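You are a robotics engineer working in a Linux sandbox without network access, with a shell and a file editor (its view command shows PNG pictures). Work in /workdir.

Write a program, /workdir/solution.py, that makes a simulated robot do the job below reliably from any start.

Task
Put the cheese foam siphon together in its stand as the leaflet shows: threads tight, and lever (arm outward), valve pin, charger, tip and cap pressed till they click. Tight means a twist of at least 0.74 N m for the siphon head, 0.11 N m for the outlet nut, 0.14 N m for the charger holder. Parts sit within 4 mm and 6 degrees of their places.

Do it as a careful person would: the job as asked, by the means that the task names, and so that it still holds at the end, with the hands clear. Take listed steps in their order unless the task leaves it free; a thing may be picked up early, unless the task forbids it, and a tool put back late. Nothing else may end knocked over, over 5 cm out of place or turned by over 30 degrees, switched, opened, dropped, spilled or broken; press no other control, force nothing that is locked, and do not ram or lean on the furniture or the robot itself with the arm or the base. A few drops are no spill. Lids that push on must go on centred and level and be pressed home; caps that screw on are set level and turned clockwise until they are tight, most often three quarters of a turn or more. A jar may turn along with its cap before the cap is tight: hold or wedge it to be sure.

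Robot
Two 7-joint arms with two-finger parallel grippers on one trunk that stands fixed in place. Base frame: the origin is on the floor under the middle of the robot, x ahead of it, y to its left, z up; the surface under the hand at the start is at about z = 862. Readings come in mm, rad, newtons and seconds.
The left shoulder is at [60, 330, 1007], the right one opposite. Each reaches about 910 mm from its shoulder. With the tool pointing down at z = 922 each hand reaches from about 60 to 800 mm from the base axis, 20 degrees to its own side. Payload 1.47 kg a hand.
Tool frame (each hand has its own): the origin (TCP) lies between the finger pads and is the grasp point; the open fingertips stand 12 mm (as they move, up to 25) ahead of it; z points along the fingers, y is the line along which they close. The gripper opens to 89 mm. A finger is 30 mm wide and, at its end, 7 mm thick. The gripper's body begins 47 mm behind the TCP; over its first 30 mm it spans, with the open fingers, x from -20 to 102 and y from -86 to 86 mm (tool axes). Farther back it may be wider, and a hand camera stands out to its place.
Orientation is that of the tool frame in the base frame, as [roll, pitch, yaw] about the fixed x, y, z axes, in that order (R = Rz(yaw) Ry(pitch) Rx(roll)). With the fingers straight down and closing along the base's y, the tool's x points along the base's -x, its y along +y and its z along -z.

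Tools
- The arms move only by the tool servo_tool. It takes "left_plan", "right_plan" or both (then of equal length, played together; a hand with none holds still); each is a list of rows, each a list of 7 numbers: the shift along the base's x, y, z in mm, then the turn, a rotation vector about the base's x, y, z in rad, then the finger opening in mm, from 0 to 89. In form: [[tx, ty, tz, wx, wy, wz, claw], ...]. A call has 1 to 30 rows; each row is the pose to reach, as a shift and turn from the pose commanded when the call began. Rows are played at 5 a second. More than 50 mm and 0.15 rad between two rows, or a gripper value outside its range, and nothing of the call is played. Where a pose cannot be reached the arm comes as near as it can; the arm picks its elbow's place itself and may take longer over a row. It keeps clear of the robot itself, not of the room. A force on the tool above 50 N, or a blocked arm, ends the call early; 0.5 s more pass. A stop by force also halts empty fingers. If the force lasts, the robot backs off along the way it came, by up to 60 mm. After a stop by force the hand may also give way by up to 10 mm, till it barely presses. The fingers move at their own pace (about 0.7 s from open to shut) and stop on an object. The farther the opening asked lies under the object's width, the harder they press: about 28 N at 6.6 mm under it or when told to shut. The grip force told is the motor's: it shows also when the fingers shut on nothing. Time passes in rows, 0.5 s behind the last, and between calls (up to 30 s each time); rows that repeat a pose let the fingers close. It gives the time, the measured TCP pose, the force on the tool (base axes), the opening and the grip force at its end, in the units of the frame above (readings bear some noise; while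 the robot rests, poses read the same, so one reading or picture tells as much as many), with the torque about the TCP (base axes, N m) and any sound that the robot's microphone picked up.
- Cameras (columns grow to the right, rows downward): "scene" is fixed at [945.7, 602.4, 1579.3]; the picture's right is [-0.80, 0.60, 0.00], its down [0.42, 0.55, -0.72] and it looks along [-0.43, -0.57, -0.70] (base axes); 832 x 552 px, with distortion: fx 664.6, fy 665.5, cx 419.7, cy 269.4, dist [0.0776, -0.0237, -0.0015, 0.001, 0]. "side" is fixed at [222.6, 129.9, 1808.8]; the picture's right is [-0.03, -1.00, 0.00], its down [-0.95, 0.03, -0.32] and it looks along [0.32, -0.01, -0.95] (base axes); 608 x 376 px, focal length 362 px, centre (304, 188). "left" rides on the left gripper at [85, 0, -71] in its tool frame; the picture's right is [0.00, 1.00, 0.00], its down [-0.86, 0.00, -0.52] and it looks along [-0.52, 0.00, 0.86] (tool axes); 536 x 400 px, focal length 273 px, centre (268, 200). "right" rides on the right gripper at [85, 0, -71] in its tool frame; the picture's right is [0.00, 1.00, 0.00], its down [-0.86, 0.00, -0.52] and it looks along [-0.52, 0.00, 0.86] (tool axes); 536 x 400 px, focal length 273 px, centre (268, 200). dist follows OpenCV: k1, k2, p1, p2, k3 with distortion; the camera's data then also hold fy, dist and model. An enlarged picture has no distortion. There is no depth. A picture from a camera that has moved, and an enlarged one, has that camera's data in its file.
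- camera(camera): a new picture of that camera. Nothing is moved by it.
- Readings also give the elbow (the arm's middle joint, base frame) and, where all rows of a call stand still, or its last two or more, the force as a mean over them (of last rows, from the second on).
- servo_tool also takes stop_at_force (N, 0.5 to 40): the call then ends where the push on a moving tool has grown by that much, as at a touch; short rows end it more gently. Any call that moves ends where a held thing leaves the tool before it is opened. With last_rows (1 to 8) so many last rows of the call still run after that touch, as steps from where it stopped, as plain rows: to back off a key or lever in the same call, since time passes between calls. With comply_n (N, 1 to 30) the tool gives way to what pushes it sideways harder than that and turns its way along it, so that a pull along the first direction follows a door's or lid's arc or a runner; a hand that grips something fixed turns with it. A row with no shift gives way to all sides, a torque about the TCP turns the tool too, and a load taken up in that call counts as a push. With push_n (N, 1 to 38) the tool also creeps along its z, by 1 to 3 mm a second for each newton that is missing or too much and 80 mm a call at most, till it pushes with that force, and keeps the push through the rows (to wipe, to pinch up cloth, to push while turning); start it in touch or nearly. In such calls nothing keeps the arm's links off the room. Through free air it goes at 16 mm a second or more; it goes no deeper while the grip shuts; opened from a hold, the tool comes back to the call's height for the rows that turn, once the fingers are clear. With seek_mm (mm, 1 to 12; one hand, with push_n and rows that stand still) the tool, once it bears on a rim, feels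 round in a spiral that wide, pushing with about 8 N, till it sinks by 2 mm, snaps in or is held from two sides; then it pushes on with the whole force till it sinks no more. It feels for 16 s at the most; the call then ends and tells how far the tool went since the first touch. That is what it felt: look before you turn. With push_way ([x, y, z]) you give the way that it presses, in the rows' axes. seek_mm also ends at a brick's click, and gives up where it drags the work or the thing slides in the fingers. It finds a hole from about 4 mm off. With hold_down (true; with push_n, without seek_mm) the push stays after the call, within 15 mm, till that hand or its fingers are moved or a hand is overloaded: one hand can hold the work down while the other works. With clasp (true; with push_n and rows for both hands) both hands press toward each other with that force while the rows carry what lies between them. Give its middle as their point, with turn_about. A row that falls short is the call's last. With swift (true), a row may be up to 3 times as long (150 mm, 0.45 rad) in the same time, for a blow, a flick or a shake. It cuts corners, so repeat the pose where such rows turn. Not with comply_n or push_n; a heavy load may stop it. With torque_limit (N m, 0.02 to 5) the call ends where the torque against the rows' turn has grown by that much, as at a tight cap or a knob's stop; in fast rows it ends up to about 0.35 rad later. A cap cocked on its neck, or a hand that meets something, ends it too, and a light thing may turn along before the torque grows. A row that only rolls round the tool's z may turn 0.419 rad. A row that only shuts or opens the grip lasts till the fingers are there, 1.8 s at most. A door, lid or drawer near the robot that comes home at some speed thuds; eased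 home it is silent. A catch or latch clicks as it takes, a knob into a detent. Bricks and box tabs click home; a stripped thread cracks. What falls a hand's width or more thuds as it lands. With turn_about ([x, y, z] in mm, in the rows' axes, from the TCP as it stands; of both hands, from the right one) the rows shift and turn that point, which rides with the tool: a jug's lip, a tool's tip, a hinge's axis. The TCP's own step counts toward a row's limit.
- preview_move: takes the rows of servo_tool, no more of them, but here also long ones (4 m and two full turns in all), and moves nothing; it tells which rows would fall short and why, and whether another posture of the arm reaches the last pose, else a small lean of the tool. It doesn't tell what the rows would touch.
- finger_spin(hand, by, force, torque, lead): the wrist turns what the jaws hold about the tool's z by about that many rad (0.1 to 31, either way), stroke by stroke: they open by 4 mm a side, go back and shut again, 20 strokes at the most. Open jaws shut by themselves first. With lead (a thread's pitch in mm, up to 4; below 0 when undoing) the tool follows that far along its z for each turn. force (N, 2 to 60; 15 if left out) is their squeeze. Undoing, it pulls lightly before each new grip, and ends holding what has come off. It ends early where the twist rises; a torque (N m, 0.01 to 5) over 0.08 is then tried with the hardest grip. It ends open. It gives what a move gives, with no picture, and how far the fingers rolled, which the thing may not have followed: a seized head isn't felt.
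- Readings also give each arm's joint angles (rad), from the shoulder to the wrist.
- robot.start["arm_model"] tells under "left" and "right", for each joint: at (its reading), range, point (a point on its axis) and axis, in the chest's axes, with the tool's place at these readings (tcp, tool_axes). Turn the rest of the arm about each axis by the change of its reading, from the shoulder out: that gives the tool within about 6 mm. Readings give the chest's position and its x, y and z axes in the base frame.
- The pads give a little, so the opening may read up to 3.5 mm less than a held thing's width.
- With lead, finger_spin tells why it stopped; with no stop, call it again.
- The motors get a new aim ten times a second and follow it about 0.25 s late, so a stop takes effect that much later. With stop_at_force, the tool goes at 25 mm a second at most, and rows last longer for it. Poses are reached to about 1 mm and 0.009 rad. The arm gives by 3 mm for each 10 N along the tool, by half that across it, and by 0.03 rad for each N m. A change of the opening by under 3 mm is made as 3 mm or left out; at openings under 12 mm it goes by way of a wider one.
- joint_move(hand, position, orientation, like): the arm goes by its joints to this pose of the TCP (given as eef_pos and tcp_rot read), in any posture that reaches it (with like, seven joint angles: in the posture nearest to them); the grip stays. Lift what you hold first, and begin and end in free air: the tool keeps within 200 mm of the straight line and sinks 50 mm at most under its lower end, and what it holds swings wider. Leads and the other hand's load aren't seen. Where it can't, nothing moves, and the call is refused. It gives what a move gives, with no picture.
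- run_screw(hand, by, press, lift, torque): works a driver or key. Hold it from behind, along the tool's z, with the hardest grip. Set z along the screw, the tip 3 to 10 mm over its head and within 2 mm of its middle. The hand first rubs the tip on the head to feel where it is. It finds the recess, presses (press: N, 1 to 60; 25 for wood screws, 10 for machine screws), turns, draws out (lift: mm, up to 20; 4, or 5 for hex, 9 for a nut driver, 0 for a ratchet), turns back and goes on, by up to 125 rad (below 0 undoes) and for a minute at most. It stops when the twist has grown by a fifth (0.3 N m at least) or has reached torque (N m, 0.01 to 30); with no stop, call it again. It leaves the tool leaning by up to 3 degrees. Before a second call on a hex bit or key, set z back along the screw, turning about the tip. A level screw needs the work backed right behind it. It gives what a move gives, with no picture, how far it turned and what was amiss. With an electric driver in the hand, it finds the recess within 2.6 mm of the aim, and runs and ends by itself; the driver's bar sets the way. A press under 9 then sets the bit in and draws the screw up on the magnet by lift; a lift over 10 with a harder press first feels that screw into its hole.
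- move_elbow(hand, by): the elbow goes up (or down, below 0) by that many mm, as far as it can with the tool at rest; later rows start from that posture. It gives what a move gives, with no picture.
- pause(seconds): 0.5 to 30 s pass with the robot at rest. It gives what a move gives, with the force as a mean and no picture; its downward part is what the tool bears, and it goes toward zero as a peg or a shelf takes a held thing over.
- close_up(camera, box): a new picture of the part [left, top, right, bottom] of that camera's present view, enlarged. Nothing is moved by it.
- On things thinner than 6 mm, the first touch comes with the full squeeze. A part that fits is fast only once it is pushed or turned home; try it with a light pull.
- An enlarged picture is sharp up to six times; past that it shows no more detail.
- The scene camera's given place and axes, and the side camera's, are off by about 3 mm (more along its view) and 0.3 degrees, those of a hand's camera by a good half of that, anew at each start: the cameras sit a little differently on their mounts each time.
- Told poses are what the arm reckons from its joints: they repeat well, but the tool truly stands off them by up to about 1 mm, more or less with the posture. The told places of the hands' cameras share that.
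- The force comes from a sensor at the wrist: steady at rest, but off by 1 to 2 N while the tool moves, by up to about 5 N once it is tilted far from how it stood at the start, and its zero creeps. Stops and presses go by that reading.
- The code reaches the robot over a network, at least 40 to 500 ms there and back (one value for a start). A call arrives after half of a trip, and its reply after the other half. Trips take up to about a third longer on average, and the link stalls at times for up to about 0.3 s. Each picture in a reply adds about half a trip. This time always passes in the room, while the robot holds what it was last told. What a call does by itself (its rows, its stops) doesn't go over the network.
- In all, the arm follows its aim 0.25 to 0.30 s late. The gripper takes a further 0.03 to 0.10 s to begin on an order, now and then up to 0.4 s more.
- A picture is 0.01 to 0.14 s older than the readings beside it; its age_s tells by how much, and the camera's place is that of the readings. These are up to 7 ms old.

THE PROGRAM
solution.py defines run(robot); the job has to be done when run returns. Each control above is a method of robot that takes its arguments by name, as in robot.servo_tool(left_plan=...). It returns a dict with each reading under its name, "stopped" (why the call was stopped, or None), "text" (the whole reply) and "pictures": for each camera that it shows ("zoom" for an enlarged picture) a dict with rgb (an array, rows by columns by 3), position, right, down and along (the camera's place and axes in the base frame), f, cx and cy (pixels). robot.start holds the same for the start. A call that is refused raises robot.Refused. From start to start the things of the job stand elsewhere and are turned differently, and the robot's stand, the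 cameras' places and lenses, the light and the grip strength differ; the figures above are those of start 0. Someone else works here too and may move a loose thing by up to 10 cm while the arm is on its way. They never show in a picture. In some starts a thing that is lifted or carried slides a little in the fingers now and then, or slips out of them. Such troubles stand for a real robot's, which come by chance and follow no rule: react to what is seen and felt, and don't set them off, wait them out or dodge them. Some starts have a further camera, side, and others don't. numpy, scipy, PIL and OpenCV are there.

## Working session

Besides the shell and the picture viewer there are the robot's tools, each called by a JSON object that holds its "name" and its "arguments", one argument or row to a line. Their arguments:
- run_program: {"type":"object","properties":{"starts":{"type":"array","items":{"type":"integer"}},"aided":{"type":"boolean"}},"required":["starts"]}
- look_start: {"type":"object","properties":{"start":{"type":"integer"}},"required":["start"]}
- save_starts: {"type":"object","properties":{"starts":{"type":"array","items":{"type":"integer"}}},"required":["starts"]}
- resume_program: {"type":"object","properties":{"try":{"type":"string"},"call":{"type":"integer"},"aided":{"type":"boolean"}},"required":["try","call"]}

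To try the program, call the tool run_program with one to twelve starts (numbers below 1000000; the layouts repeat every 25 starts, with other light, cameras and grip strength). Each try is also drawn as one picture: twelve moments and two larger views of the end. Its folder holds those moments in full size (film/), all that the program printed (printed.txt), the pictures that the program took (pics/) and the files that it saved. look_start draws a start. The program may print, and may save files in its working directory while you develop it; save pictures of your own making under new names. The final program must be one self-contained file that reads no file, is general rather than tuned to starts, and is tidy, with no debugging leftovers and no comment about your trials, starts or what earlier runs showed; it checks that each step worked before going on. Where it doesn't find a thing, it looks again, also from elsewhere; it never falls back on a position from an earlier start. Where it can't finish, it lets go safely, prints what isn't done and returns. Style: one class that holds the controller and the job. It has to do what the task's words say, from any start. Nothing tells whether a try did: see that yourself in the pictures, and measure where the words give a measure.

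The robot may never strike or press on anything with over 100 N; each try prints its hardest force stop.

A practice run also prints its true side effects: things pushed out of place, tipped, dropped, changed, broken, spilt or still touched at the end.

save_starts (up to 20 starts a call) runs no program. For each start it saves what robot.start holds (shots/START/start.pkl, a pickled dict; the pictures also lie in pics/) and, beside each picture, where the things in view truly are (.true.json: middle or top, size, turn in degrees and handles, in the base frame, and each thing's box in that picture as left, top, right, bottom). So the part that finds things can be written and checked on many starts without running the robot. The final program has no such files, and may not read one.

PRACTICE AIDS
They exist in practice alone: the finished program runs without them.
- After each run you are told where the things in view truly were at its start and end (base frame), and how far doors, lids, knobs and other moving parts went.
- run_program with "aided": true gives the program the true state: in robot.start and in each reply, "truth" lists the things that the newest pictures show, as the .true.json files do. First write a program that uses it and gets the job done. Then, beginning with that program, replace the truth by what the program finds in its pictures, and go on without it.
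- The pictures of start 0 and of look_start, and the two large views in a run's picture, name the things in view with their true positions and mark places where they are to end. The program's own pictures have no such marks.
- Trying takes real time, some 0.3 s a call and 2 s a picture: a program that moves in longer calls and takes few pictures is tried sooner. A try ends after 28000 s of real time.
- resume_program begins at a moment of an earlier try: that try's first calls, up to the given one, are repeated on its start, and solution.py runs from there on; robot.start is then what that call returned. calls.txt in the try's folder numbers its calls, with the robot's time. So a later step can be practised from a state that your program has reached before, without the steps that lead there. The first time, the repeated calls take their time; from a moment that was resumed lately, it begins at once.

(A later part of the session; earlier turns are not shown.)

```bash
cd /workdir; ls runs/057_start263/pics | grep png | tr '\n' ' ' | cut -c1-2500; echo; cat dev/mont.py; cat dev/t_lev.py | head -50; cat dev/seq.py
```

```text
000_left.png 000_right.png 000_scene.png 000_side.png 005_zoom.png 006_zoom.png 007_zoom.png 008_zoom.png 009_zoom.png 012_zoom.png 013_zoom.png 014_zoom.png 015_zoom.png 018_zoom.png 019_zoom.png 020_zoom.png 022_zoom.png 023_zoom.png 024_zoom.png 025_zoom.png 026_zoom.png 028_zoom.png 029_zoom.png 030_zoom.png 031_zoom.png 033_zoom.png 034_zoom.png 035_zoom.png 036_zoom.png 038_zoom.png 044_zoom.png 048_zoom.png 051_zoom.png 058_zoom.png 064_zoom.png 068_zoom.png 074_zoom.png 081_zoom.png 085_zoom.png 095_zoom.png 099_zoom.png 103_zoom.png 116_zoom.png 119_zoom.png 124_zoom.png 133_zoom.png 138_zoom.png 140_zoom.png 150_zoom.png 153_zoom.png 159_zoom.png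 169_zoom.png 172_zoom.png 179_zoom.png 189_zoom.png 191_zoom.png 198_zoom.png 208_zoom.png 211_zoom.png 213_zoom.png 233_zoom.png 269_zoom.png 275_zoom.png 278_zoom.png 282_zoom.png 288_zoom.png 295_zoom.png 306_zoom.png 310_zoom.png 312_zoom.png 325_zoom.png 327_zoom.png 333_zoom.png 344_zoom.png 347_zoom.png 350_zoom.png 363_zoom.png 366_zoom.png 370_zoom.png 380_zoom.png 383_zoom.png 386_zoom.png 402_zoom.png 414_zoom.png 416_zoom.png 422_zoom.png 433_zoom.png 436_zoom.png 439_zoom.png 457_zoom.png 495_zoom.png 499_zoom.png 503_zoom.png 515_zoom.png 519_zoom.png 524_zoom.png 537_zoom.png 550_zoom.png 552_zoom.png 556_zoom.png 558_zoom.png 561_zoom.png 563_zoom.png 565_zoom.png 567_zoom.png 569_zoom.png 570_zoom.png 571_zoom.png 572_zoom.png 573_zoom.png 574_zoom.png 575_zoom.png 576_zoom.png 577_zoom.png 578_zoom.png 579_zoom.png 587_zoom.png 588_zoom.png 589_zoom.png 590_zoom.png 591_zoom.png 592_zoom.png 593_zoom.png 594_zoom.png 595_zoom.png 596_zoom.png 597_zoom.png 600_zoom.png 603_zoom.png 604_zoom.png 605_zoom.png 606_zoom.png 607_zoom.png 608_zoom.png 609_zoom.png 610_zoom.png 611_zoom.png 612_zoom.png 613_zoom.png 616_zoom.png 619_zoom.png 620_zoom.png 621_zoom.png 622_zoom.png 623_zoom.png 624_zoom.png 625_zoom.png 626_zoom.png 627_zoom.png 628_zoom.png 629_zoom.png 634_zoom.png 637_zoom.png 638_zoom.png 639_zoom.png 640_zoom.png 641_zoom.png 642_zoom.png 643_zoom.png 644_zoom.png 645_zoom.png 646_zoom.png 647_zoom.png 653_zoom.png 656_zoom.png 

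import sys,glob,pickle,cv2,numpy as np,os
# mont.py out cols width files...
out,cols,W=sys.argv[1],int(sys.argv[2]),int(sys.argv[3])
ims=[]
for f in sys.argv[4:]:
    im=pickle.load(open(f,'rb'))['rgb'] if f.endswith('pkl') else cv2.imread(f)[:,:,::-1]
    im=(im if im.ndim==3 else cv2.imdecode(im,1))[:,:,::-1]
    im=(255*(im/255.)**0.6).astype(np.uint8)
    H=W*400//536; k=min(W/im.shape[1],H/im.shape[0])
    im=cv2.resize(im,None,fx=k,fy=k,interpolation=cv2.INTER_AREA if k<1 else cv2.INTER_CUBIC)[:H,:W]
    t=np.zeros((H,W,3),np.uint8); t[:im.shape[0],:im.shape[1]]=im
    cv2.putText(t,os.path.basename(f)[:-4],(4,16),0,0.5,(0,255,255),1); ims.append(t)
while len(ims)%cols: ims.append(np.zeros_like(ims[0]))
cv2.imwrite(out,np.vstack([np.hstack(ims[i:i+cols]) for i in range(0,len(ims),cols)]),[cv2.IMWRITE_JPEG_QUALITY,88] if out.endswith('jpg') else [])
import sys,glob,json,os,pickle; sys.path.insert(0,'/workdir/dev')
from soldev import *
from PIL import Image
T={247:(371,-23,155,1),248:(479,31,-77,5),249:(411,-77,48,-1),250:(496,104,25,-2),251:(481,-45,81,1),252:(513,-77,95,0),253:(502,63,28,-2),254:(391,-51,-93,-1)}
st=pickle.load(open(glob.glob('/workdir/shots/*/start.pkl')[0],'rb'))
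class R: start=st
def view(f):
    j=json.load(open(f)); rgb=np.array(Image.open(f[:-4]+'png').convert('RGB'))
    return {'camera':'x','rgb':rgb,'pose':SiphonAssembler.camera_pose(j),'focal':j['f'],'centre':np.array([j['cx'],j['cy']])-0.5,'hands':{}}
def fresh(s,x,y,a):
    s.built=list(PARTS[:6]); s.poses={'stand':shift(x,y,862)}
    for n in PARTS[1:6]:
        s.poses[n]=s.seat(n)
        if n=='head': s.poses[n]=s.poses[n]@turn(Z,np.radians(a))
if __name__=='__main__':
  s=SiphonAssembler(R())
  for n in map(int,sys.argv[1:]):
    x,y,a,d=T[n]; out=[]; k=0
    for f in sorted(glob.glob('/workdir/runs/049_start%d/pics/*_zoom.json'%n),key=lambda f:int(os.path.basename(f).split('_')[0])):
        v=view(f); fresh(s,x,y,a); p=s.middle('lever'); px=s.project(v,p); e=place(v['pose'])-p
        if size(e)>300 or v['focal']<560 or not (0<px[0]<536 and 0<px[1]<400) or e[2]<0: continue
        lv=s.poses.pop('lever'); s.built.pop()
        if not s.fit_turn([v],0.22*np.arange(-1,2)): continue
        s.built.append('lever'); s.poses['lever']=s.seat('lever')
        q,fit=s.measure('lever',s.seat('lever'),np.diag([1,1,3,.05,.05,.08]),[v]); by,rot=s.offset('lever',q)
        if fit[1]<0.3 or by[2]<-4: continue
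        out.append('%s e%.0f a%.0f: %+.1f (%.2f,%.2f) z%.1f'%(os.path.basename(f)[:3],np.degrees(np.arcsin(unit(e)[2])),np.degrees(wrap(bearing(e)-bearing(axis(lv,0)))),-np.degrees(rot[2]),*fit,-by[2]))
        if len(out)>9: break
    print(n,'true',d,'\n  '+'\n  '.join(out))
import glob,json,numpy as np,os,sys
r,a,b=sys.argv[1],int(sys.argv[2]),int(sys.argv[3])
fs=iter(sorted(glob.glob('/workdir/runs/%s/pics/*_zoom.json'%r),key=lambda f:int(os.path.basename(f).split('_')[0]))); out=[]; last=None
for l in open('/workdir/runs/%s/calls.txt'%r):
    c=l.split(); n=int(c[0]); f=next(fs,None) if c[3]=='close_up' else None
    if not a<=n<=b: continue
    if f:
        j=json.load(open(f)); p=np.array(j['position'])
        d=np.array(j['along'])+np.array(j['right'])*(268-j['cx'])/j['f']+np.array(j['down'])*(200-j['cy'])/j['f']; q=p+d*(870-p[2])/d[2]
        if last is None or abs(p-last).max()>1: out.append('\n#%d %ds cam(%d,%d,%d)'%(n,float(c[1]),*p))
        last=p; out.append('.' if j['f']<560 else ' p%s>(%d,%d) '%(os.path.basename(f).split('_')[0],*q[:2]))
    else: out.append({'servo_tool':'S','joint_move':'J'}.get(c[3],c[3])+('!' if len(c)>4 else ''))
print(''.join(out))
```

```bash
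cd /workdir; cat src/0_head.py | sed -n 1,140p; cat src/1_init.py src/3_see.py
```

```text
"""Puts the cheese foam siphon together in its stand.

Units are mm, rad and newtons. A pose is a 4 x 4 matrix, in the base frame unless said otherwise.
A part's own frame has its origin in the middle of its foot, with z up as it sits in the siphon.
"""
import heapq
import itertools
import operator
import re

import cv2
import numpy as np
from scipy.spatial.distance import cdist
from scipy.spatial.transform import Rotation

X, Y, Z = np.eye(3)
HANDS = ("left", "right")
OTHER = {"left": "right", "right": "left"}
WORTH, SCORE = operator.itemgetter("worth"), operator.itemgetter("score")

# The arm's links with all joints at zero; the left arm counts every other joint the other way round.
UPPER_ARM = np.array([52.5, 0, 293.0])
FOREARM = np.array([-77.5, 0, 342.5])
WRIST = np.array([-76.0, 0, 246.8])
JOINT_SIGNS = {"left": np.array([-1, 1, -1, 1, -1, 1, -1]), "right": np.ones(7)}
JOINT_SPARE = np.array([(0.1, -0.1), (0.1, -0.1), (0.1, -0.1), (0.9, -0.3), (0.1, -0.1), (0.6, -0.4), (0.1, -0.1)])

MAT_Z = 862.0
TABLE_Z = 850.0
MAT_HALF = np.array([187.5, 330.0])
LEAFLET_LEAN = 0.52
STAND_RADIUS = 60
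FINGER_WIDTH = 30

# Turned shapes: (radius, height, colour of the face that begins there), from the foot's middle outward.
PROFILES = {
    "stand": [(0, 0, "steel"), (59.7, 0, "steel"), (59.7, 7.1, "steel"), (58.6, 8.9, "steel"), (36.6, 8.9, "steel"),
              (36.6, 38, "steel"), (33.6, 38, "steel"), (32.2, 36.4, "steel"), (32.2, 9.5, "steel"), (0, 9.5, None)],
    "bottle": [(0, 0, None), (25, 0, None), (30.85, 4.8, "mirror"), (30.85, 112.4, None), (21.85, 128.3, None),
               (21.85, 145.2, "steel"), (18.75, 145.2, "hollow"), (18.75, 20, "steel"), (0, 20, None)],
    "sieve": [(0, 0, None), (15, 0, "white"), (17.6, 3, "white"), (17.6, 14, "white"), (21.5, 14, "white"),
              (21.5, 18, "white"), (15, 18, "steel"), (15, 3.1, "steel"), (0, 3.1, None)],
    "gasket": [(10.4, 0, "red"), (13, 0, "red"), (14.5, 1.5, "red"), (14.5, 6, "red"), (21.4, 6, "red"),
               (21.4, 10, "red"), (10.4, 10, "red"), (10.4, 0, None)],
    "head": [(0, 15, "steel"), (22.5, 15, "steel"), (22.5, 0, "steel"), (28.8, 0, "steel"), (29.05, 4.2, "black"),
             (29.05, 23.9, "steel"), (28.95, 28.9, "steel"), (26.93, 32, "steel"), (0, 32, None)],
    "outlet": [(0, 0, None), (7.95, 0, "steel"), (7.95, 11.4, "steel"), (7.45, 11.9, "steel"), (5.3, 11.9, "steel"),
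               (4.5, 11.2, "steel"), (4.5, 0, "steel"), (0, 0, None)],
    "inlet": [(0, 0, None), (9.85, 0, "steel"), (9.85, 11.4, "steel"), (9.27, 11.9, "steel"), (5.6, 11.9, "steel"),
              (4.8, 11.2, "steel"), (4.8, 0, "steel"), (0, 0, None)],
    "peg": [(0, 0, None), (3, 0, "steel"), (3, 6, "steel"), (2, 7, "steel"), (0, 7, None)],
    "lever": [(0, 8, "black"), (3.9, 8, "black"), (3.9, 0, "black"), (7, 0, "black"), (7, 9.1, "black"),
              (6, 10.1, "black"), (0, 10.1, None)],
    "stub": [(0, 0, "black"), (4, 0, "black"), (4, 6.5, None)],
    "bend": [(4, 0, "black"), (4, 3, None)],
    "arm": [(0, 0, "black"), (4, 0, "black"), (4, 19, None)],
    "pin": [(0, 0, "brass"), (2.8, 0, "brass"), (3.85, 1, "brass"), (3.85, 4, None), (3.85, 5.9, "brass"),
            (3.85, 24.1, None), (3.85, 26, "brass"), (3.85, 29, "brass"), (2.8, 30, "brass"), (0, 30, None)],
    "nut": [(0, 33, "black"), (8.9, 33, "black"), (8.9, 0, "black"), (11.6, 0, "black"), (11.6, 34.1, "black"),
            (10.6, 36, "black"), (4.8, 36, "black"), (4.8, 43, "black"), (3.8, 44, "black"), (0, 44, None)],
    "charger": [(0, 0, "blue"), (3.1, 0, "blue"), (4.1, 0.9, "blue"), (4.1, 12.7, "blue"), (7.8, 20, "blue"),
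                (8.9, 25, "blue"), (8.9, 56.8, "blue"), (6.8, 62.9, "blue"), (0, 65.2, None)],
    "holder": [(0, 70, "black"), (11.5, 70, "black"), (11.5, 0, "steel"), (13.5, 0, "steel"),
               (13.5, 44.1, "black"), (13.8, 72, "steel"), (13.3, 74.3, "steel"), (11, 77, "steel"), (0, 77, None)],
    "tip": [(0, 8, None), (5.3, 8, None), (5.3, 0.8, None), (6.1, 0, "white"), (9.5, 0, "white"), (9.5, 16, "white"),
            (6, 22, "white"), (5, 31, "white"), (4, 33, "white"), (0, 33, None)],
    "cap": [(0, 10, None), (5.8, 10, None), (5.8, 0, "yellow"), (9, 0, "yellow"), (9, 15, "yellow"),
            (7, 18, "yellow"), (0, 18, None)],
    "siphon": [(0, 0, None), (60, 0, None), (60, 9, None), (31, 9, None), (31, 250, None), (0, 250, None)],
    "post": [(0, 0, None), (7.5, 0, "blue"), (7.5, 19, "blue"), (3, 19, "blue"), (3, 27, "blue"), (0, 27, None)],
}
OUTLET = np.array([-17.0, 0, 32])
INLET = np.array([15.0, 0, 32])
PEG = np.array([-3.0, -21, 32])
ARM_END = np.array([28.1, 0, -18.1])
ARM_SLANT = -0.335
OFF_THE_ARM = np.array([5.3, 0, -15.1])

# Things that are more than one turned shape: (profile, where its foot is, its turn about y).
COMPOUNDS = {
    "head": [("head", (0, 0, 0), 0), ("outlet", OUTLET, 0), ("inlet", INLET, 0), ("peg", PEG, 0)],
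    "bosses": [("outlet", OUTLET, 0), ("inlet", INLET, 0), ("peg", PEG, 0)],
    "lever": [("lever", (0, 0, 0), 0), ("stub", (8.5, 0, 6), 1.66), ("bend", (20.2, 0, 3.2), -0.96),
              ("arm", ARM_END, ARM_SLANT)],
    "tower": [("stand", (0, 0, 0), 0), ("bottle", (0, 0, 8), 0)],
    "block": [("post", (60, 6, 4), 0)],
    "leaflet": [],
}
# Square shapes: (lowest corner, highest corner, colour).
BOXES = {
    "block": [((-85, -29, 0), (85, 29, 4), "blue"), ((-85, -16, 4), (25, 28, 14), "blue")],
    "leaflet": [((0, -210, 1), (3, 210, 305), "paper")],
}
# Colours against the mat's, as logarithms of lightness, green and warmth: (usual value, usual spread).
SHADES = np.float32([(1 / 3, 1 / 3, 1 / 3), (-0.5, 1, -0.5), (1, 0, -1)])
COLOURS = {
    "steel": ((-0.5, -0.10, 0.0), (2.0, 0.06, 0.2)), "white": ((0.3, -0.09, 0.04), (1.0, 0.055, 0.15)),
    "black": ((-1.6, -0.07, -0.02), (1.0, 0.075, 0.25)), "red": ((-0.7, -0.56, 1.08), (1.5, 0.35, 0.7)),
    "brass": ((-0.8, 0.28, 1.05), (1.5, 0.35, 0.75)), "yellow": ((-0.4, 0.38, 1.4), (1.5, 0.45, 0.9)),
    "blue": ((-0.7, -0.08, -0.8), (1.5, 0.25, 0.5)), "paper": ((0.2, -0.07, 0.08), (1.2, 0.1, 0.25)),
    "mirror": ((-0.5, -0.10, 0.0), (2.0, 0.07, 0.2)), "hollow": ((-1.4, -0.06, 0.0), (1.1, 0.1, 0.25)),
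}
# The edges of these things show less clearly than those of the others.
FAINT = ("stand", "tower", "bottle", "head", "pin", "nut", "holder", "block", "leaflet")
# Where a camera looks over the mat from: (along the mat's x, to the hand's own side, height).
OVERLOOKS = ((0, 165, 380), (110, 230, 320), (-100, 230, 320), (110, 0, 320), (-100, 0, 320))
SURE, LIKELY, POSSIBLE = 0.8, 0.64, 0.44
SHOWN = 0.25
FACETS = 48
STANDING = ("stand", "bottle", "sieve", "gasket", "head", "cap", "block", "tower")
REVERSIBLE = ("sieve", "gasket")
PARTS = ("stand", "bottle", "sieve", "gasket", "head", "lever", "pin", "nut", "charger", "holder", "tip", "cap")
SEARCH_ORDER = ("stand", "block", "bottle", "head", "sieve", "gasket", "holder", "charger", "cap", "pin", "nut", "tip",
                "lever")

# Where a part is taken: (height of the spot on its axis, width there, how far the fingertips reach past the spot,
# how far the spot may lie off the pads' middle, the height that has to stay bare to set the part in).
# With no bare height, the lying part is taken by its two ends, only to be laid elsewhere.
# The second handle of a reversible part serves when it is upside down.
HANDLES = {
    "stand": [(26, 73.4, 11, 4, 10)], "bottle": [(85, 61.7, 12, 6, 45), (138, 43.7, 7, 7, 45)],
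    "sieve": [(16, 43, 5, 9, 0), (12, 43, 8, 12, 99)], "gasket": [(8, 43, 5, 9, -8), (4, 43, 8, 12, 99)],
    "head": [(16, 58, 11, 4, -2)],
    "lever": [(5, 8, 4, 10, -99), (14, 8, 4, 7, 99), (5, 10.1, 6, 7, None), (23.3, 46.7, 5, 5, None),
              (5, 10.1, 4, 7, None), (5, 10.1, 4, 7, None)],
    "pin": [(22, 7.7, 4, 8, 13.3), (15, 30, 4, 7, None)], "nut": [(26, 23.2, 8, 7, 13.5), (22, 44, 8, 7, None)],
    "charger": [(46, 17.8, 8, 7, 22), (28, 17.8, 8, 7, 22), (32.6, 65.2, 8, 7, None)],
    "holder": [(56, 27.4, 9, 7, 40), (28, 27.4, 9, 7, 40), (38.5, 77, 9, 7, None)],
    "tip": [(10.5, 19, 7, 7, 1.2), (16.5, 33, 7, 7, None)], "cap": [(10, 18, 6, 7, -4)],
}
# The axes of the lever's handles (arm twice, ring, end to end, the ring's two sides): (foot, turn about y).
LEVER_AXES = [(ARM_END, ARM_SLANT), (ARM_END, ARM_SLANT), ((0, 0, 0), 0), ((31.9, 0, -16.8), -0.983),
              ((0, 6, 0), 0), ((0, -6, 0), 0)]
WIDTHS = {name: handles[0][1] for name, handles in HANDLES.items()}
# Where a part goes: (the part that bears it, its place and turn on that, how deep the two engage).
SEATS = {
    "bottle": ("stand", 8 * Z, 0, 30), "sieve": ("bottle", 131 * Z, 0, 14), "gasket": ("sieve", 12 * Z, 0, 6),
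    "head": ("bottle", 133 * Z, 0, 19), "lever": ("head", PEG, -np.pi / 2, 7), "pin": ("head", OUTLET, 0, 12),
    "nut": ("head", OUTLET, 0, 30), "charger": ("head", INLET, 0, 12), "holder": ("head", INLET, 0, 65),
    "tip": ("nut", 36 * Z, 0, 8), "cap": ("tip", 23 * Z, 0, 10),
class SiphonAssembler:
    """The controller of both arms and their cameras, and the job itself."""

    def __init__(self, robot):
        self.robot = robot
        self.state = dict(robot.start)
        model = robot.start["arm_model"]
        self.shoulder = {h: np.add(robot.start["chest position"], model[h]["point"][0]) for h in HANDS}
        self.limits = {h: np.array(model[h]["range"]) for h in HANDS}
        self.claw = {h: 89.0 for h in HANDS}
        self.aimed = {h: place(self.tool(h)) for h in HANDS}
        self.held = {h: None for h in HANDS}      # (part, its pose in the tool frame)
        self.gripped = {}                         # the opening with which each hand took its part
        self.poses = {}                           # of the things that are not in a hand
        self.lost = {}                            # where to look first for parts that slipped or weren't seen
        self.unclear = []                         # spots where a part didn't show in the hand's own shade
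        self.built = []                           # the parts that sit in the siphon
        self.done = []                            # those of them that are fast and checked
        self.misses = []                          # tool poses where a grip has failed
        self.clicks = 0
        self.mat = None
        self.site = None                          # where the stand is to be
        self.lane = []                            # points on its way there, while it isn't there yet
        self.lenses = dict(robot.start["pictures"])
        self.mount = {h: inverse(self.tool(h)) @ self.camera_pose(self.lenses[h]) for h in HANDS}
        self.mount_error = {h: np.zeros(3) for h in HANDS}
        self.mat_colour = {}
        self.cache = {}

    # ------------------------------------------------------------------ readings and plain moves

    def command(self, control, **arguments):
        reply = getattr(self.robot, control)(**arguments)
        self.state.update(reply)
        self.clicks += bool(re.search("heard:.*(snap|click)", reply["text"]))
        return reply

    def tool(self, hand):
        pose = shift(self.state[hand + "_eef_pos"])
        pose[:3, :3] = Rotation.from_euler("xyz", self.state[hand + "_tcp_rot"]).as_matrix()
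        return pose

    def joints(self, hand):
        return np.array(self.state[hand + "_joint angles"])

    def opening(self, hand):
        return float(np.clip(self.state[hand + "_gripper_width"], 0, 89))

    def force(self, hand):
        return np.array(self.state[hand + "_contact_force"])

    def nudge(self, hand, by=(0, 0, 0), rotation=(0, 0, 0), claw=None, pace=30.0, swing=0.14, rest=0, **options):
        """Shift and turn the tool along a straight line, by pace mm and swing rad a row at most."""
        if claw is not None:
            self.claw[hand] = float(np.clip(claw, 0, 89))
        count = int(np.clip(np.ceil(max(size(by) / pace, size(rotation) / swing)), 1, 30 - rest))
        rows = [[float(v) for v in np.r_[by, rotation] * min(i + 1, count) / count] + [self.claw[hand]]
                for i in range(count + rest)]
        reply = self.command("servo_tool", **{hand + "_plan": rows}, **options)
        self.aimed[hand] = place(self.tool(hand)) if reply["stopped"] else self.aimed[hand] + by
        return reply

    def slide(self, hand, goal, **options):
        now = self.tool(hand)
        return self.nudge(hand, place(goal) - place(now), twist(now, goal), **options)

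    # ------------------------------------------------------------------ pictures

    @staticmethod
    def camera_pose(picture):
        pose = shift(picture["position"])
        pose[:3, :3] = np.c_[picture["right"], picture["down"], picture["along"]]
        return pose

    def develop(self, camera, picture):
        """Make a view of a picture: its undistorted colours, its true pose and where the hands stood."""
        rgb, pose = picture["rgb"], self.camera_pose(picture)
        focal, centre = picture["f"], np.array([picture["cx"], picture["cy"]]) - 0.5
        if "dist" in picture:
            ideal = np.array([[focal, 0, centre[0]], [0, focal, centre[1]], [0, 0, 1]])
            real = ideal.copy()
            real[1, 1] = picture.get("fy", focal)
            rgb = cv2.undistort(rgb, real, np.array(picture["dist"], float), None, ideal)
        if camera in HANDS:
            pose = shift(self.tool(camera)[:3, :3] @ self.mount_error[camera]) @ pose
        return {"camera": camera, "rgb": rgb, "pose": pose, "focal": focal, "centre": centre,
                "hands": {hand: self.stance(hand) for hand in HANDS}}

    def shoot(self, camera, point=None, radius=None):
        """A new view from the camera: its whole picture, or enlarged round a point."""
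        if point is None:
            return self.develop(camera, self.command("camera", camera=camera)["pictures"][camera])
        lens = self.lenses[camera]
        pose = self.tool(camera) @ self.mount[camera] if camera in HANDS else self.camera_pose(lens)
        local = carry(inverse(pose), point)
        whole = np.array(lens["rgb"].shape[1::-1])
        half = whole * np.clip(lens["f"] * radius * size(local) / local[2] ** 2 / whole[1], 1 / 12, 0.49)
        middle = np.clip(lens["f"] * local[:2] / local[2] + (lens["cx"], lens["cy"]), half, whole - half)
        box = [int(round(v)) for v in np.r_[middle - half, middle + half]]
        return self.develop(camera, self.command("close_up", camera=camera, box=box)["pictures"]["zoom"])

    def scan(self, camera):
        """A new view of the camera's whole picture, twice as fine."""
        height, width = (count // 2 for count in self.lenses[camera]["rgb"].shape[:2])
        tiles = [[self.command("close_up", camera=camera, box=[x, y, x + width, y + height])["pictures"]["zoom"]
                  for x in (0, width)] for y in (0, height)]
        rgb = np.vstack([np.hstack([tile["rgb"] for tile in row]) for row in tiles])
        view = self.develop(camera, dict(tiles[0][0], rgb=rgb))
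        if camera not in self.mat_colour:
            spots = self.mat_spots(6, -15)
            colours = self.sample(rgb, self.project(view, spots[self.in_sight(view, spots)])[None])
            self.mat_colour[camera] = np.median(colours[0], 0).astype(np.float32)
        return view

    def mat_spots(self, step, beyond):
        """Points all over the mat, and so far beyond its edge."""
        x, y = grid(*(np.arange(-half, half, step) for half in MAT_HALF + beyond))
        spots = carry(self.mat, np.c_[x, y, 0 * x])
        return np.c_[spots[:, :2], self.floor(spots)]

    @staticmethod
    def project(view, points):
        local = (points - place(view["pose"])) @ view["pose"][:3, :3]
        return view["focal"] * local[..., :2] / np.maximum(local[..., 2:], 1) + view["centre"]

    @staticmethod
    def sample(image, pixels):
        return cv2.remap(image, pixels.astype(np.float32), None, cv2.INTER_LINEAR)

    def in_sight(self, view, points):
        """Whether the points lie inside the picture and are not hidden by a hand or an arm."""
        pixels = self.project(view, points)
        seen = ((pixels > 2) & (pixels < np.array(view["rgb"].shape[1::-1]) - 3)).all(-1)
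        for hand, stance in view["hands"].items():
            seen &= ~self.hand_cut(points, place(view["pose"]), stance, hand == view["camera"])
        return seen

    def stance(self, hand):
        return self.tool(hand), self.opening(hand), np.c_[self.arm_balls(hand, self.joints(hand))[1:]]

    def hand_cut(self, points, eye, stance, fingers_only=False):
        """Whether the line from each point to the eye passes through a hand or its arm."""
        tool, opening, arm = stance
        boxes = hand_boxes(opening)[:4 if fingers_only else None]
        cut = [boxes_cut(carry(inverse(tool), points) * mirror, carry(inverse(tool), eye) * mirror, boxes)
               for mirror in ((1, 1, 1), (1, -1, 1))]
        return np.any(cut if fingers_only else cut + [self.balls_cut(points, eye, arm)], 0)

    @staticmethod
    def balls_cut(points, eye, balls):
        """Whether the line from each point to the eye passes through one of the balls."""
        middles = balls[:, :3] - eye
        along = unit(points - eye) @ middles.T
        return ((dot(middles, middles) - along ** 2 < balls[:, 3] ** 2) & (along > 0)
                & (along < size(points - eye)[:, None])).any(1)

    def aim(self, hand, point, azimuth, elevation, distance, roll, rise):
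        """Tool poses whose camera sees the point from that side, by rise above the picture's middle."""
        eyes = point + np.asarray(distance)[..., None] * heading(azimuth, elevation)
        return (shift(eyes) @ turn(Z, azimuth + np.pi / 2) @ turn(X, -np.pi / 2 - elevation) @ turn(Z, roll)
                @ turn(X, -rise) @ inverse(self.mount[hand]))

    def find_mat(self, views):
        """Lay the mat's rectangle over what is green in the views; its x points away from the robot."""
        step, count = 4.0, 300
        x, y = np.meshgrid(np.arange(count) * step, (np.arange(count) - count / 2) * step)
        points = np.stack([x, y, np.full_like(x, MAT_Z)], -1)
        votes = np.zeros(x.shape, np.float32)
        for view in views:
            shade = np.log(cv2.GaussianBlur(view["rgb"], (0, 0), 1.5).astype(np.float32) + 12)
            green = shade @ np.float32([-0.5, 1, -0.5])
            green = self.sample(((green > 0.05) & (green < 0.3)).astype(np.float32), self.project(view, points))
            votes += (green - 0.35) * self.in_sight(view, points.reshape(-1, 3)).reshape(x.shape)
        best, sides = [], tuple(int(v) | 1 for v in 2 * MAT_HALF / step)
        for degrees in range(-90, 90):
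            spin = cv2.getRotationMatrix2D((count / 2, count / 2), degrees, 1)
            cover = cv2.blur(cv2.warpAffine(votes, spin, (count, count)), sides)
            _, score, _, spot = cv2.minMaxLoc(cover)
            best.append((score, degrees, *(cv2.invertAffineTransform(spin) @ (*spot, 1))))
        score, degrees, column, row = max(best)
        self.mat = shift(column * step, (row - count / 2) * step, MAT_Z) @ turn(Z, np.radians(degrees))
        return score > 0.3

    def overlook(self, hand, point, height=380):
        """Hold the hand's camera high over the point; tells whether it got there."""
        azimuth, elevation, roll, rise = grid(circle(12), (1.55, 1.35, 1.15, 0.95), circle(12), (0.05, 0.2))
        self.set_jaws(hand, 89)
        return self.reach(hand, self.aim(hand, point, azimuth, elevation, height, roll, rise),
                          5 * (1.55 - elevation) + 2 * rise, room=20) is not None
```

```bash
cd /workdir; P=runs/057_start263/pics; python dev/mont.py tmp/m263.jpg 4 380 $P/030_zoom.png $P/556_zoom.png $P/558_zoom.png $P/561_zoom.png $P/565_zoom.png $P/569_zoom.png $P/587_zoom.png $P/600_zoom.png $P/616_zoom.png $P/634_zoom.png $P/653_zoom.png $P/656_zoom.png; python dev/seq.py 057_start263 545 700
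```

```text
SJ
#547 958s cam(285,10,1124) p600>(286,16) SJ
#550 963s cam(258,-54,1006) p603>(284,3) ...... p610>(283,90)  p611>(259,61) . p613>(201,90) SJ
#563 972s cam(285,1,1124) p616>(285,6) SJ
#566 976s cam(263,-50,1017) p619>(287,-2) ....... p627>(259,47)  p628>(235,8)  p629>(259,109) JJJJ
#581 992s cam(261,38,1028) p634>(231,17) J
#583 997s cam(189,-4,1013) p637>(250,13) ....... p645>(317,-37)  p646>(268,80)  p647>(342,-41) JJSJJ
#599 1012s cam(378,-66,1199) p653>(625,142) JJ
#602 1017s cam(376,90,1200) p656>(624,-116) JJ
```

View /workdir/tmp/m263.jpg

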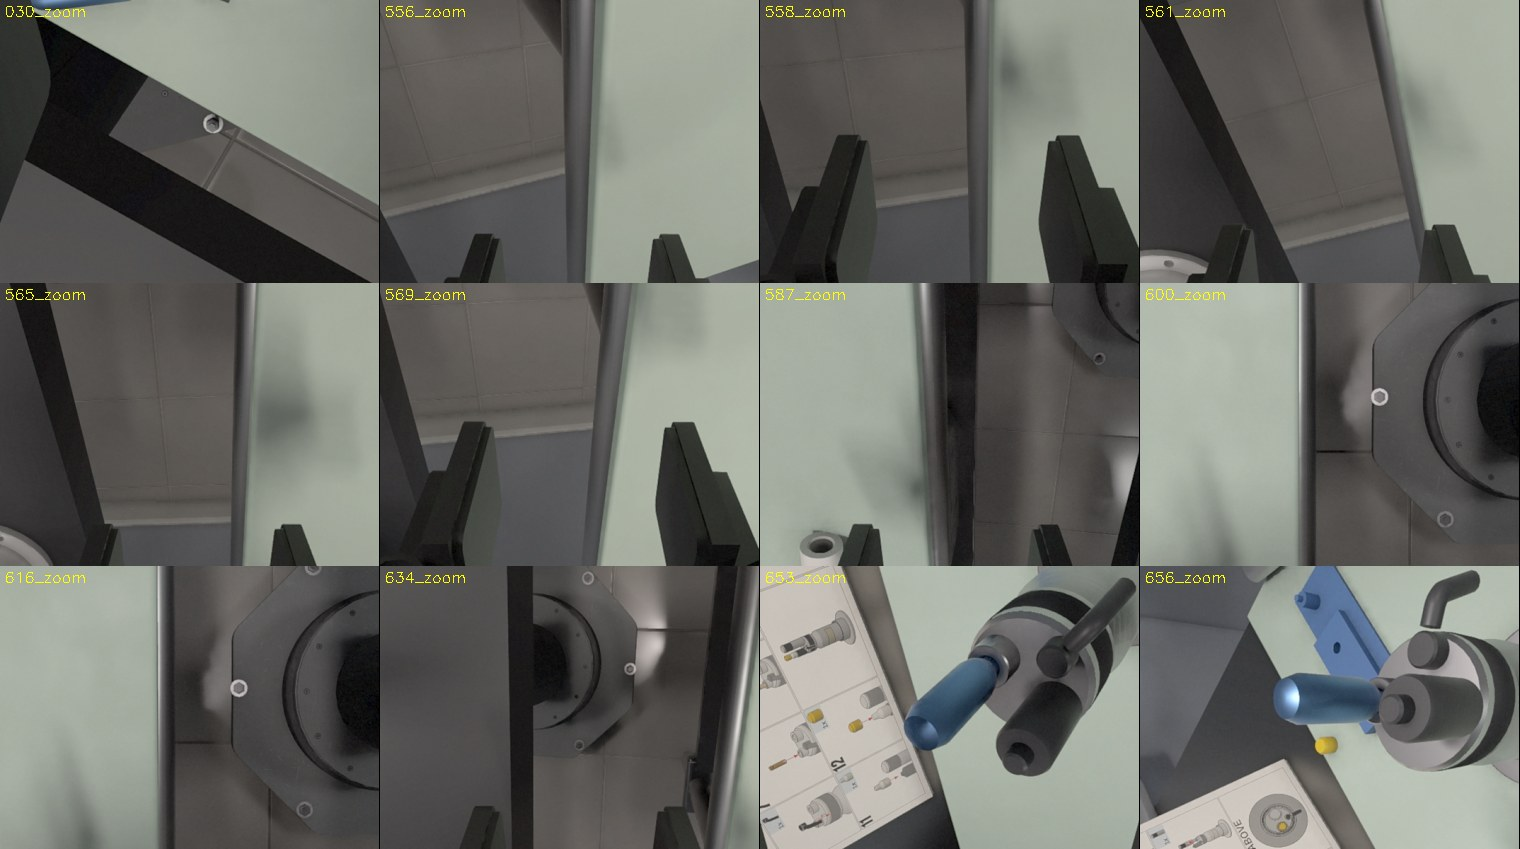

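```bash
cd /workdir; cat src/4_fit.py; grep -n "def floor" -A14 src/*.py; grep -n "def mat_margin" -A8 src/*.py; grep -n "def fell_in" -A25 src/*.py
```

```text
    # ------------------------------------------------------------------ fitting shapes to pictures

    @staticmethod
    def pieces(name):
        return [(profile, shift(foot) @ turn(Y, lean))
                for profile, foot, lean in COMPOUNDS.get(name, [(name, (0, 0, 0), 0)])]

    def skin(self, name):
        """Samples all over a thing: (place, tangent, both sides' normals), length, crease or not, and colour."""
        if ("skin", name) in self.cache:
            return self.cache["skin", name]
        step = max(self.extent(name)[1] / 14, 1.0)
        facet = turn(Z, np.pi / FACETS)[:3, :3]
        samples = []
        for profile, local in self.pieces(name):
            corners = np.array([(r, 0, z) for r, z, _ in PROFILES[profile]], float)
            colours = [colour for _, _, colour in PROFILES[profile][:-1]]
            sides = np.diff(corners, axis=0)
            normals = unit(np.cross(Y, sides))
            section = []
            for i, (corner, side, normal) in enumerate(zip(corners, sides, normals)):
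                count = int(np.ceil(size(side) / step))
                section += [((corner + side * (k + 0.5) / count, unit(side), facet @ normal, normal @ facet),
                             size(side) / count, False, colours[i] or "") for k in range(count)]
                crease = dot(normals[i - 1], normal) < 0.85 or colours[i - 1] != colours[i]
                section.append(((corner, Y, normals[i - 1], normal), 2 * np.pi * corner[0] / FACETS, crease, ""))
            for spin in local @ turn(Z, circle(FACETS)):
                samples += [(np.dot(frame, spin[:3, :3].T) + np.outer((1, 0, 0, 0), place(spin)), *rest)
                            for frame, *rest in section if rest[0] > 0]
        for low, high, colour in BOXES.get(name, []):
            middle, half = np.add(high, low) / 2, np.subtract(high, low) / 2
            for (way, one, two), a, b in itertools.product(((X, Y, Z), (Y, Z, X), (Z, X, Y)), (1, -1), (1, -1)):
                for along in np.arange(step / 4 - half @ way, half @ way, step / 2):
                    spot = middle + along * way + half * a * one
                    samples += [((spot + half * b * two, way, a * one, b * two), step / 2, True, ""),
                                ((spot + half * b * two * 0.6, way, a * one, a * one), step / 2, False, colour)]
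        self.cache["skin", name] = [np.array(column) for column in zip(*samples)]
        return self.cache["skin", name]

    def extent(self, name):
        """A thing's middle, in its own frame, and how far it reaches from there."""
        if ("extent", name) not in self.cache:
            balls = self.balls(name)
            middle = ((balls[:, :3] - balls[:, 3:]).min(0) + (balls[:, :3] + balls[:, 3:]).max(0)) / 2
            middle = np.where(abs(middle) < 2, 0, middle)
            self.cache["extent", name] = middle, (size(balls[:, :3] - middle) + balls[:, 3]).max()
        return self.cache["extent", name]

    def hidden(self, points, eye, things):
        """Whether one of the things (name: pose) stands between each point and the eye."""
        covered = np.zeros(len(points), bool)
        for name, pose in things.items():
            middle, reach = self.extent(name)
            behind = points + unit(points - eye) * reach
            if not self.balls_cut(behind, eye, np.array([(*carry(pose, middle), reach + 4)])).any():
                continue
            for low, high, _ in BOXES.get(name, []):
                covered |= boxes_cut(carry(inverse(pose), points), carry(inverse(pose), eye), np.array([(low, high)]))
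            for profile, local in self.pieces(name):
                into = inverse(pose @ local)
                covered |= profile_cut(carry(into, points), carry(into, eye), PROFILES[profile])
        return covered

    def outline(self, name, pose, eye):
        """The thing's edges as seen from the eye, in its own frame: places, tangents, normals and weights."""
        frames, lengths, creases, _ = self.skin(name)
        eye = carry(inverse(pose), eye)
        facing = dot(frames[:, 2:], eye - frames[:, :1]) > 0
        rim = facing[:, 0] != facing[:, 1]
        chosen = np.flatnonzero(rim | (facing[:, 0] & creases))
        normals = unit(frames[:, 2] + frames[:, 3])
        chosen = chosen[~self.hidden(frames[chosen, 0] + 0.2 * normals[chosen], eye, {name: np.eye(4)})]
        return frames[chosen, 0], frames[chosen, 1], normals[chosen], (lengths * (0.4 + 0.6 * rim))[chosen]

    @staticmethod
    def slopes(view):
        """Per pixel: how steeply the colour changes (1 is a faint edge), and the doubled direction of that."""
        if "slopes" not in view:
            shade = np.log(view["rgb"].astype(np.float32) + 15)
            light = shade.mean(2, keepdims=True)
            layers = np.dstack([cv2.GaussianBlur(light, (0, 0), 0.9), 2 * cv2.GaussianBlur(shade - light, (0, 0), 1.5)])
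            across, down = (cv2.Sobel(layers, -1, *order, scale=1 / 8) for order in ((1, 0), (0, 1)))
            xx, yy, xy = dot(across, across), dot(down, down), dot(across, down)
            steep = np.sqrt(xx + yy) + 1e-6
            faint = 0.008 + 2 * np.median(steep)
            view["slopes"] = np.dstack([steep / faint, (xx - yy) / steep ** 2, 2 * xy / steep ** 2])
        return view["slopes"]

    def edges_near(self, view, pixels, normals, span):
        """The clearest edges along each normal: how many pixels off they lie, and how clear they are (0 to 1)."""
        steps = np.arange(-span, span + 1)
        slopes = self.sample(self.slopes(view), pixels[:, None] + steps[:, None] * normals[:, None])
        steep = slopes[..., 0]
        before, here, after = steep[:, :-2], steep[:, 1:-1], steep[:, 2:]
        aligned = dot(slopes[:, 1:-1, 1:], heading(2 * bearing(normals))[:, None, :2])
        clarity = (here > before) * (here >= after) * here ** 2 / (here ** 2 + 1) * np.clip(2.5 * aligned - 1.3, 0, 1)
        offsets = steps[1:-1] + 0.5 * (before - after) / np.minimum(before + after - 2 * here, -1e-3)
        best = np.argsort(-clarity * (1 - 0.4 * abs(steps[1:-1]) / span), 1)[:, :6]
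        return np.take_along_axis(offsets, best, 1), np.take_along_axis(clarity, best, 1)

    def levers(self, view, points, normals, pivot):
        """How many pixels the points go along their normals for a shift and for a turn about the pivot."""
        pull = np.stack([dot(self.project(view, points + 0.01 * way) - self.project(view, points), normals)
                         for way in (X, Y, Z)], -1) / 0.01
        return np.c_[pull, np.cross(points - pivot, pull)]

    def match(self, view, edges_at, pose, middle, spread):
        """Move a shape onto the view's edges, within the spread; returns a sighting or None."""
        total, sighting, start = np.zeros(6), None, pose
        for share, tries in ((1.0, 40), (0.3, 16), (0.0, 1)):
            own, tangents, weights = edges_at(pose)
            if len(own) < 15:
                return None
            points, weights = carry(pose, own), weights / weights.sum()
            pixels = self.project(view, points)
            normals = unit(self.project(view, carry(pose, own + 0.01 * tangents)) - pixels)[:, ::-1] * (1, -1)
            levers = self.levers(view, points, normals, carry(pose, middle)) @ spread
            fine = max(0.2 * view["focal"] / size(points.mean(0) - place(view["pose"])), 1.0)
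            play = share * np.sqrt(weights @ dot(levers, levers))
            offsets, clarity = self.edges_near(view, pixels, normals, int(min(2.5 * play + 4 * fine + 2, 110)))
            moves = share * np.random.default_rng(0).normal(size=(tries, 6)) * (np.arange(tries) > 0)[:, None]
            for width in np.geomspace(max(0.35 * play, 1.5 * fine), fine, 8):
                misses = offsets - (moves @ levers.T)[..., None]
                trust = clarity / (1 + (misses / width) ** 2) ** 2
                nearest = trust.argmax(-1)[..., None]
                trust, misses = (np.take_along_axis(a, nearest, -1)[..., 0] for a in (trust, misses))
                targets = dot(pixels, normals) + moves @ levers.T + misses
                weighted = levers.T * (30 * weights * trust / width ** 2)[:, None]
                moves += np.linalg.solve(weighted @ levers + np.eye(6),
                                         weighted @ misses[..., None] - (total + moves)[..., None])[..., 0]
            best = np.argmax(trust @ weights - 0.004 * dot(total + moves, total + moves))
            total += moves[best]
            pose = displaced(start, middle, spread @ total)
            sighting = {"view": view, "pose": pose, "points": own, "normals": normals, "targets": targets[best],
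                        "weights": 30 * weights * trust[best] / fine ** 2, "score": trust[best] @ weights}
        return sighting

    def sight(self, view, group, spread):
        """Find a rigid group of things (name: pose) in the view; the sighting tells the pose of the first."""
        first, pose = next(iter(group.items()))
        within = {name: inverse(pose) @ own for name, own in group.items()}
        others = {name: own for name, own in self.scene().items() if name not in group}
        eye = place(view["pose"])
        lengths = []

        def edges_at(guess):
            found, things = [], {name: guess @ local for name, local in within.items()}
            for name, local in within.items():
                points, tangents, normals, weights = self.outline(name, things[name], eye)
                outside = carry(things[name], points + 0.3 * normals)
                rest = {other: own for other, own in {**others, **things}.items() if other != name}
                seen = self.in_sight(view, outside) & ~self.hidden(outside, eye, rest)
                found.append((carry(local, points), tangents @ local[:3, :3].T, weights, seen))
            points, tangents, weights, seen = (np.concatenate(column) for column in zip(*found))
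            lengths.append((weights[seen].sum(), weights.sum()))
            return points[seen], tangents[seen], weights[seen]

        sighting = self.match(view, edges_at, pose, self.extent(first)[0], spread)
        return dict(sighting or {"score": 0.0, "pose": pose}, name=first, length=lengths[-1][0],
                    shown=lengths[-1][0] / lengths[-1][1])

    def scene(self):
        """The poses of all things, those in the hands included."""
        carried = {load[0]: self.tool(hand) @ load[1] for hand, load in self.held.items() if load}
        return {**self.poses, **carried}

    def middle(self, name, pose=None):
        return carry(self.poses[name] if pose is None else pose, self.extent(name)[0])

    def bottom(self, name, pose):
        return carry(pose, self.skin(name)[0][:, 0])[:, 2].min()

src/2_plan.py:97:    def floor(self, points):
src/2_plan.py-98-        """The height of mat or table under the points."""
src/2_plan.py-99-        return np.where(self.mat_margin(points) > -2, MAT_Z, TABLE_Z)
src/2_plan.py-100-
src/2_plan.py-101-    def block_top(self, points, margin):
src/2_plan.py-102-        """The height of the drying block under those points that lie so far inside its steps' edges, else 0."""
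src/2_plan.py-103-        heights = np.zeros(points.shape[:-1])
src/2_plan.py-104-        for low, high, _ in BOXES["block"] * ("block" in self.poses):
src/2_plan.py-105-            local = carry(inverse(self.poses["block"]), points)
src/2_plan.py-106-            heights[np.minimum(local - low, high - local)[..., :2].min(-1) > margin] = MAT_Z + high[2]
src/2_plan.py-107-        return heights
src/2_plan.py-108-
src/2_plan.py-109-    def mat_margin(self, points):
src/2_plan.py-110-        """How far inside the mat's edge the points lie."""
src/2_plan.py-111-        return (MAT_HALF - abs((points - place(self.mat)) @ self.mat[:3, :2])).min(-1)
src/2_plan.py:109:    def mat_margin(self, points):
src/2_plan.py-110-        """How far inside the mat's edge the points lie."""
src/2_plan.py-111-        return (MAT_HALF - abs((points - place(self.mat)) @ self.mat[:3, :2])).min(-1)
src/2_plan.py-112-
src/2_plan.py-113-    def hand_clearance(self, tools, opening, obstacles, load=None):
src/2_plan.py-114-        """The room between the hand, with its load, and the obstacles or the table, up to 40 mm."""
src/2_plan.py-115-        boxes = hand_boxes(opening)
src/2_plan.py-116-        if load:
src/2_plan.py-117-            balls = self.balls_at(*load)
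src/7_set.py:246:    def fell_in(self, name):
src/7_set.py-247-        """See whether a part that is missing has fallen into its seat."""
src/7_set.py-248-        self.poses[name] = self.seat(name)
src/7_set.py-249-        self.built.append(name)
src/7_set.py-250-        return self.sits(name) is not None
src/7_set.py-251-
```

```bash
cd /workdir; cat dev/soldev.py | head -30; cat dev/mk; python dev/seq.py 057_start263 0 45; ls runs/057_start263; cat runs/057_start263/pics/030_zoom.json; ls shots; cat shots/13/pics/000_scene.true.json 2>/dev/null | head -c 900
```

```text
"""Puts the cheese foam siphon together in its stand.

Units are mm, rad and newtons. A pose is a 4 x 4 matrix, in the base frame unless said otherwise.
A part's own frame has its origin in the middle of its foot, with z up as it sits in the siphon.
"""
import heapq
import itertools
import operator
import re

import cv2
import numpy as np
from scipy.spatial.distance import cdist
from scipy.spatial.transform import Rotation

X, Y, Z = np.eye(3)
HANDS = ("left", "right")
OTHER = {"left": "right", "right": "left"}
WORTH, SCORE = operator.itemgetter("worth"), operator.itemgetter("score")

# The arm's links with all joints at zero; the left arm counts every other joint the other way round.
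UPPER_ARM = np.array([52.5, 0, 293.0])
FOREARM = np.array([-77.5, 0, 342.5])
WRIST = np.array([-76.0, 0, 246.8])
JOINT_SIGNS = {"left": np.array([-1, 1, -1, 1, -1, 1, -1]), "right": np.ones(7)}
JOINT_SPARE = np.array([(0.1, -0.1), (0.1, -0.1), (0.1, -0.1), (0.9, -0.3), (0.1, -0.1), (0.6, -0.4), (0.1, -0.1)])

MAT_Z = 862.0
TABLE_Z = 850.0
MAT_HALF = np.array([187.5, 330.0])
#!/bin/bash
# mk [experiment [run call]]: build solution.py (with dev hooks if an experiment is named; with the saved state of run at call)
cd /workdir; cat src/*.py > dev/sol.py
if [ -n "$1" ]; then cat dev/sol.py dev/hook.py dev/$1.py > solution.py; else cp dev/sol.py solution.py; fi
if [ -n "$2" ]; then python3 -c "
import pickle,base64,zlib
print('SNAP=%r'%base64.b64encode(zlib.compress(pickle.load(open('runs/$2/snaps.pkl','rb'))[$3])))" >> solution.py; fi
cat dev/sol.py dev/hook.py > dev/soldev.py
python3 -m py_compile solution.py && date
JJJ
#4 8s cam(406,44,1226).....J
#10 14s cam(474,206,1243)....JJ
#16 18s cam(487,-117,1242).... p023>(461,33)  p024>(579,-142) 
#22 22s cam(474,206,1242) p025>(595,95)  p026>(600,276)  p028>(446,338) 
#25 28s cam(487,-118,1242) p029>(460,213)  p030>(289,-132)  p031>(330,-65)  p033>(656,-85)  p034>(452,-204)  p035>(495,-165) 
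#31 39s cam(474,206,1242) p036>(348,93) 
#32 44s cam(487,-118,1242) p038>(360,-92) JJJ
#36 51s cam(444,-10,1092) p044>(463,24) JJ
#39 56s cam(592,24,1049) p048>(449,25) JJ
#42 61s cam(393,139,1049) p051>(464,16) JJJ
calls.txt
film
film.png
pics
printed.txt
solution.py
{"position": [487.5, -118.1, 1242.0], "right": [0.4974, -0.8674, -0.0125], "down": [-0.8652, -0.4971, 0.0653], "along": [-0.0629, -0.0217, -0.9978], "f": 1304.6, "cx": 545.6, "cy": -324.0, "age_s": 0.039}0
1
10
11
12
13
14
15
16
17
18
19
2
20
21
22
23
24
3
4
5
6
7
8
9
{"time_s": 0.0, "things": [{"name": "siphon stand", "centre": [460.0, 19.0, 881.0], "size": [120.0, 120.0, 38.0], "yaw": 90.0, "tilt": 0, "foot_top_z": [862.0, 900.0], "box": [400, 270, 468, 325]}, {"name": "siphon bottle", "centre": [578.0, 112.0, 934.0], "size": [62.0, 62.0, 145.0], "yaw": 158.0, "tilt": 0, "foot_top_z": [862.0, 1007.0], "box": [326, 249, 370, 334]}, {"name": "neck sieve", "centre": [446.0, 337.0, 871.0], "size": [43.0, 43.0, 18.0], "yaw": -119.0, "tilt": 0, "foot_top_z": [862.0, 880.0], "box": [355, 442, 388, 475]}, {"name": "head gasket", "centre": [446.0, 230.0, 867.0], "size": [43.0, 43.0, 10.0], "yaw": 14.0, "tilt": 0, "foot_top_z": [862.0, 872.0], "box": [385, 384, 414, 410]}, {"name": "siphon head", "centre": [595.0, 271.0, 884.0], "size": [58.0, 58.0, 44.0], "yaw": 124.0, "tilt": 0, "foot_top_z": [862.0, 906.0], "box": [275, 364, 317, 411]}, {"name": "siphon le
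```

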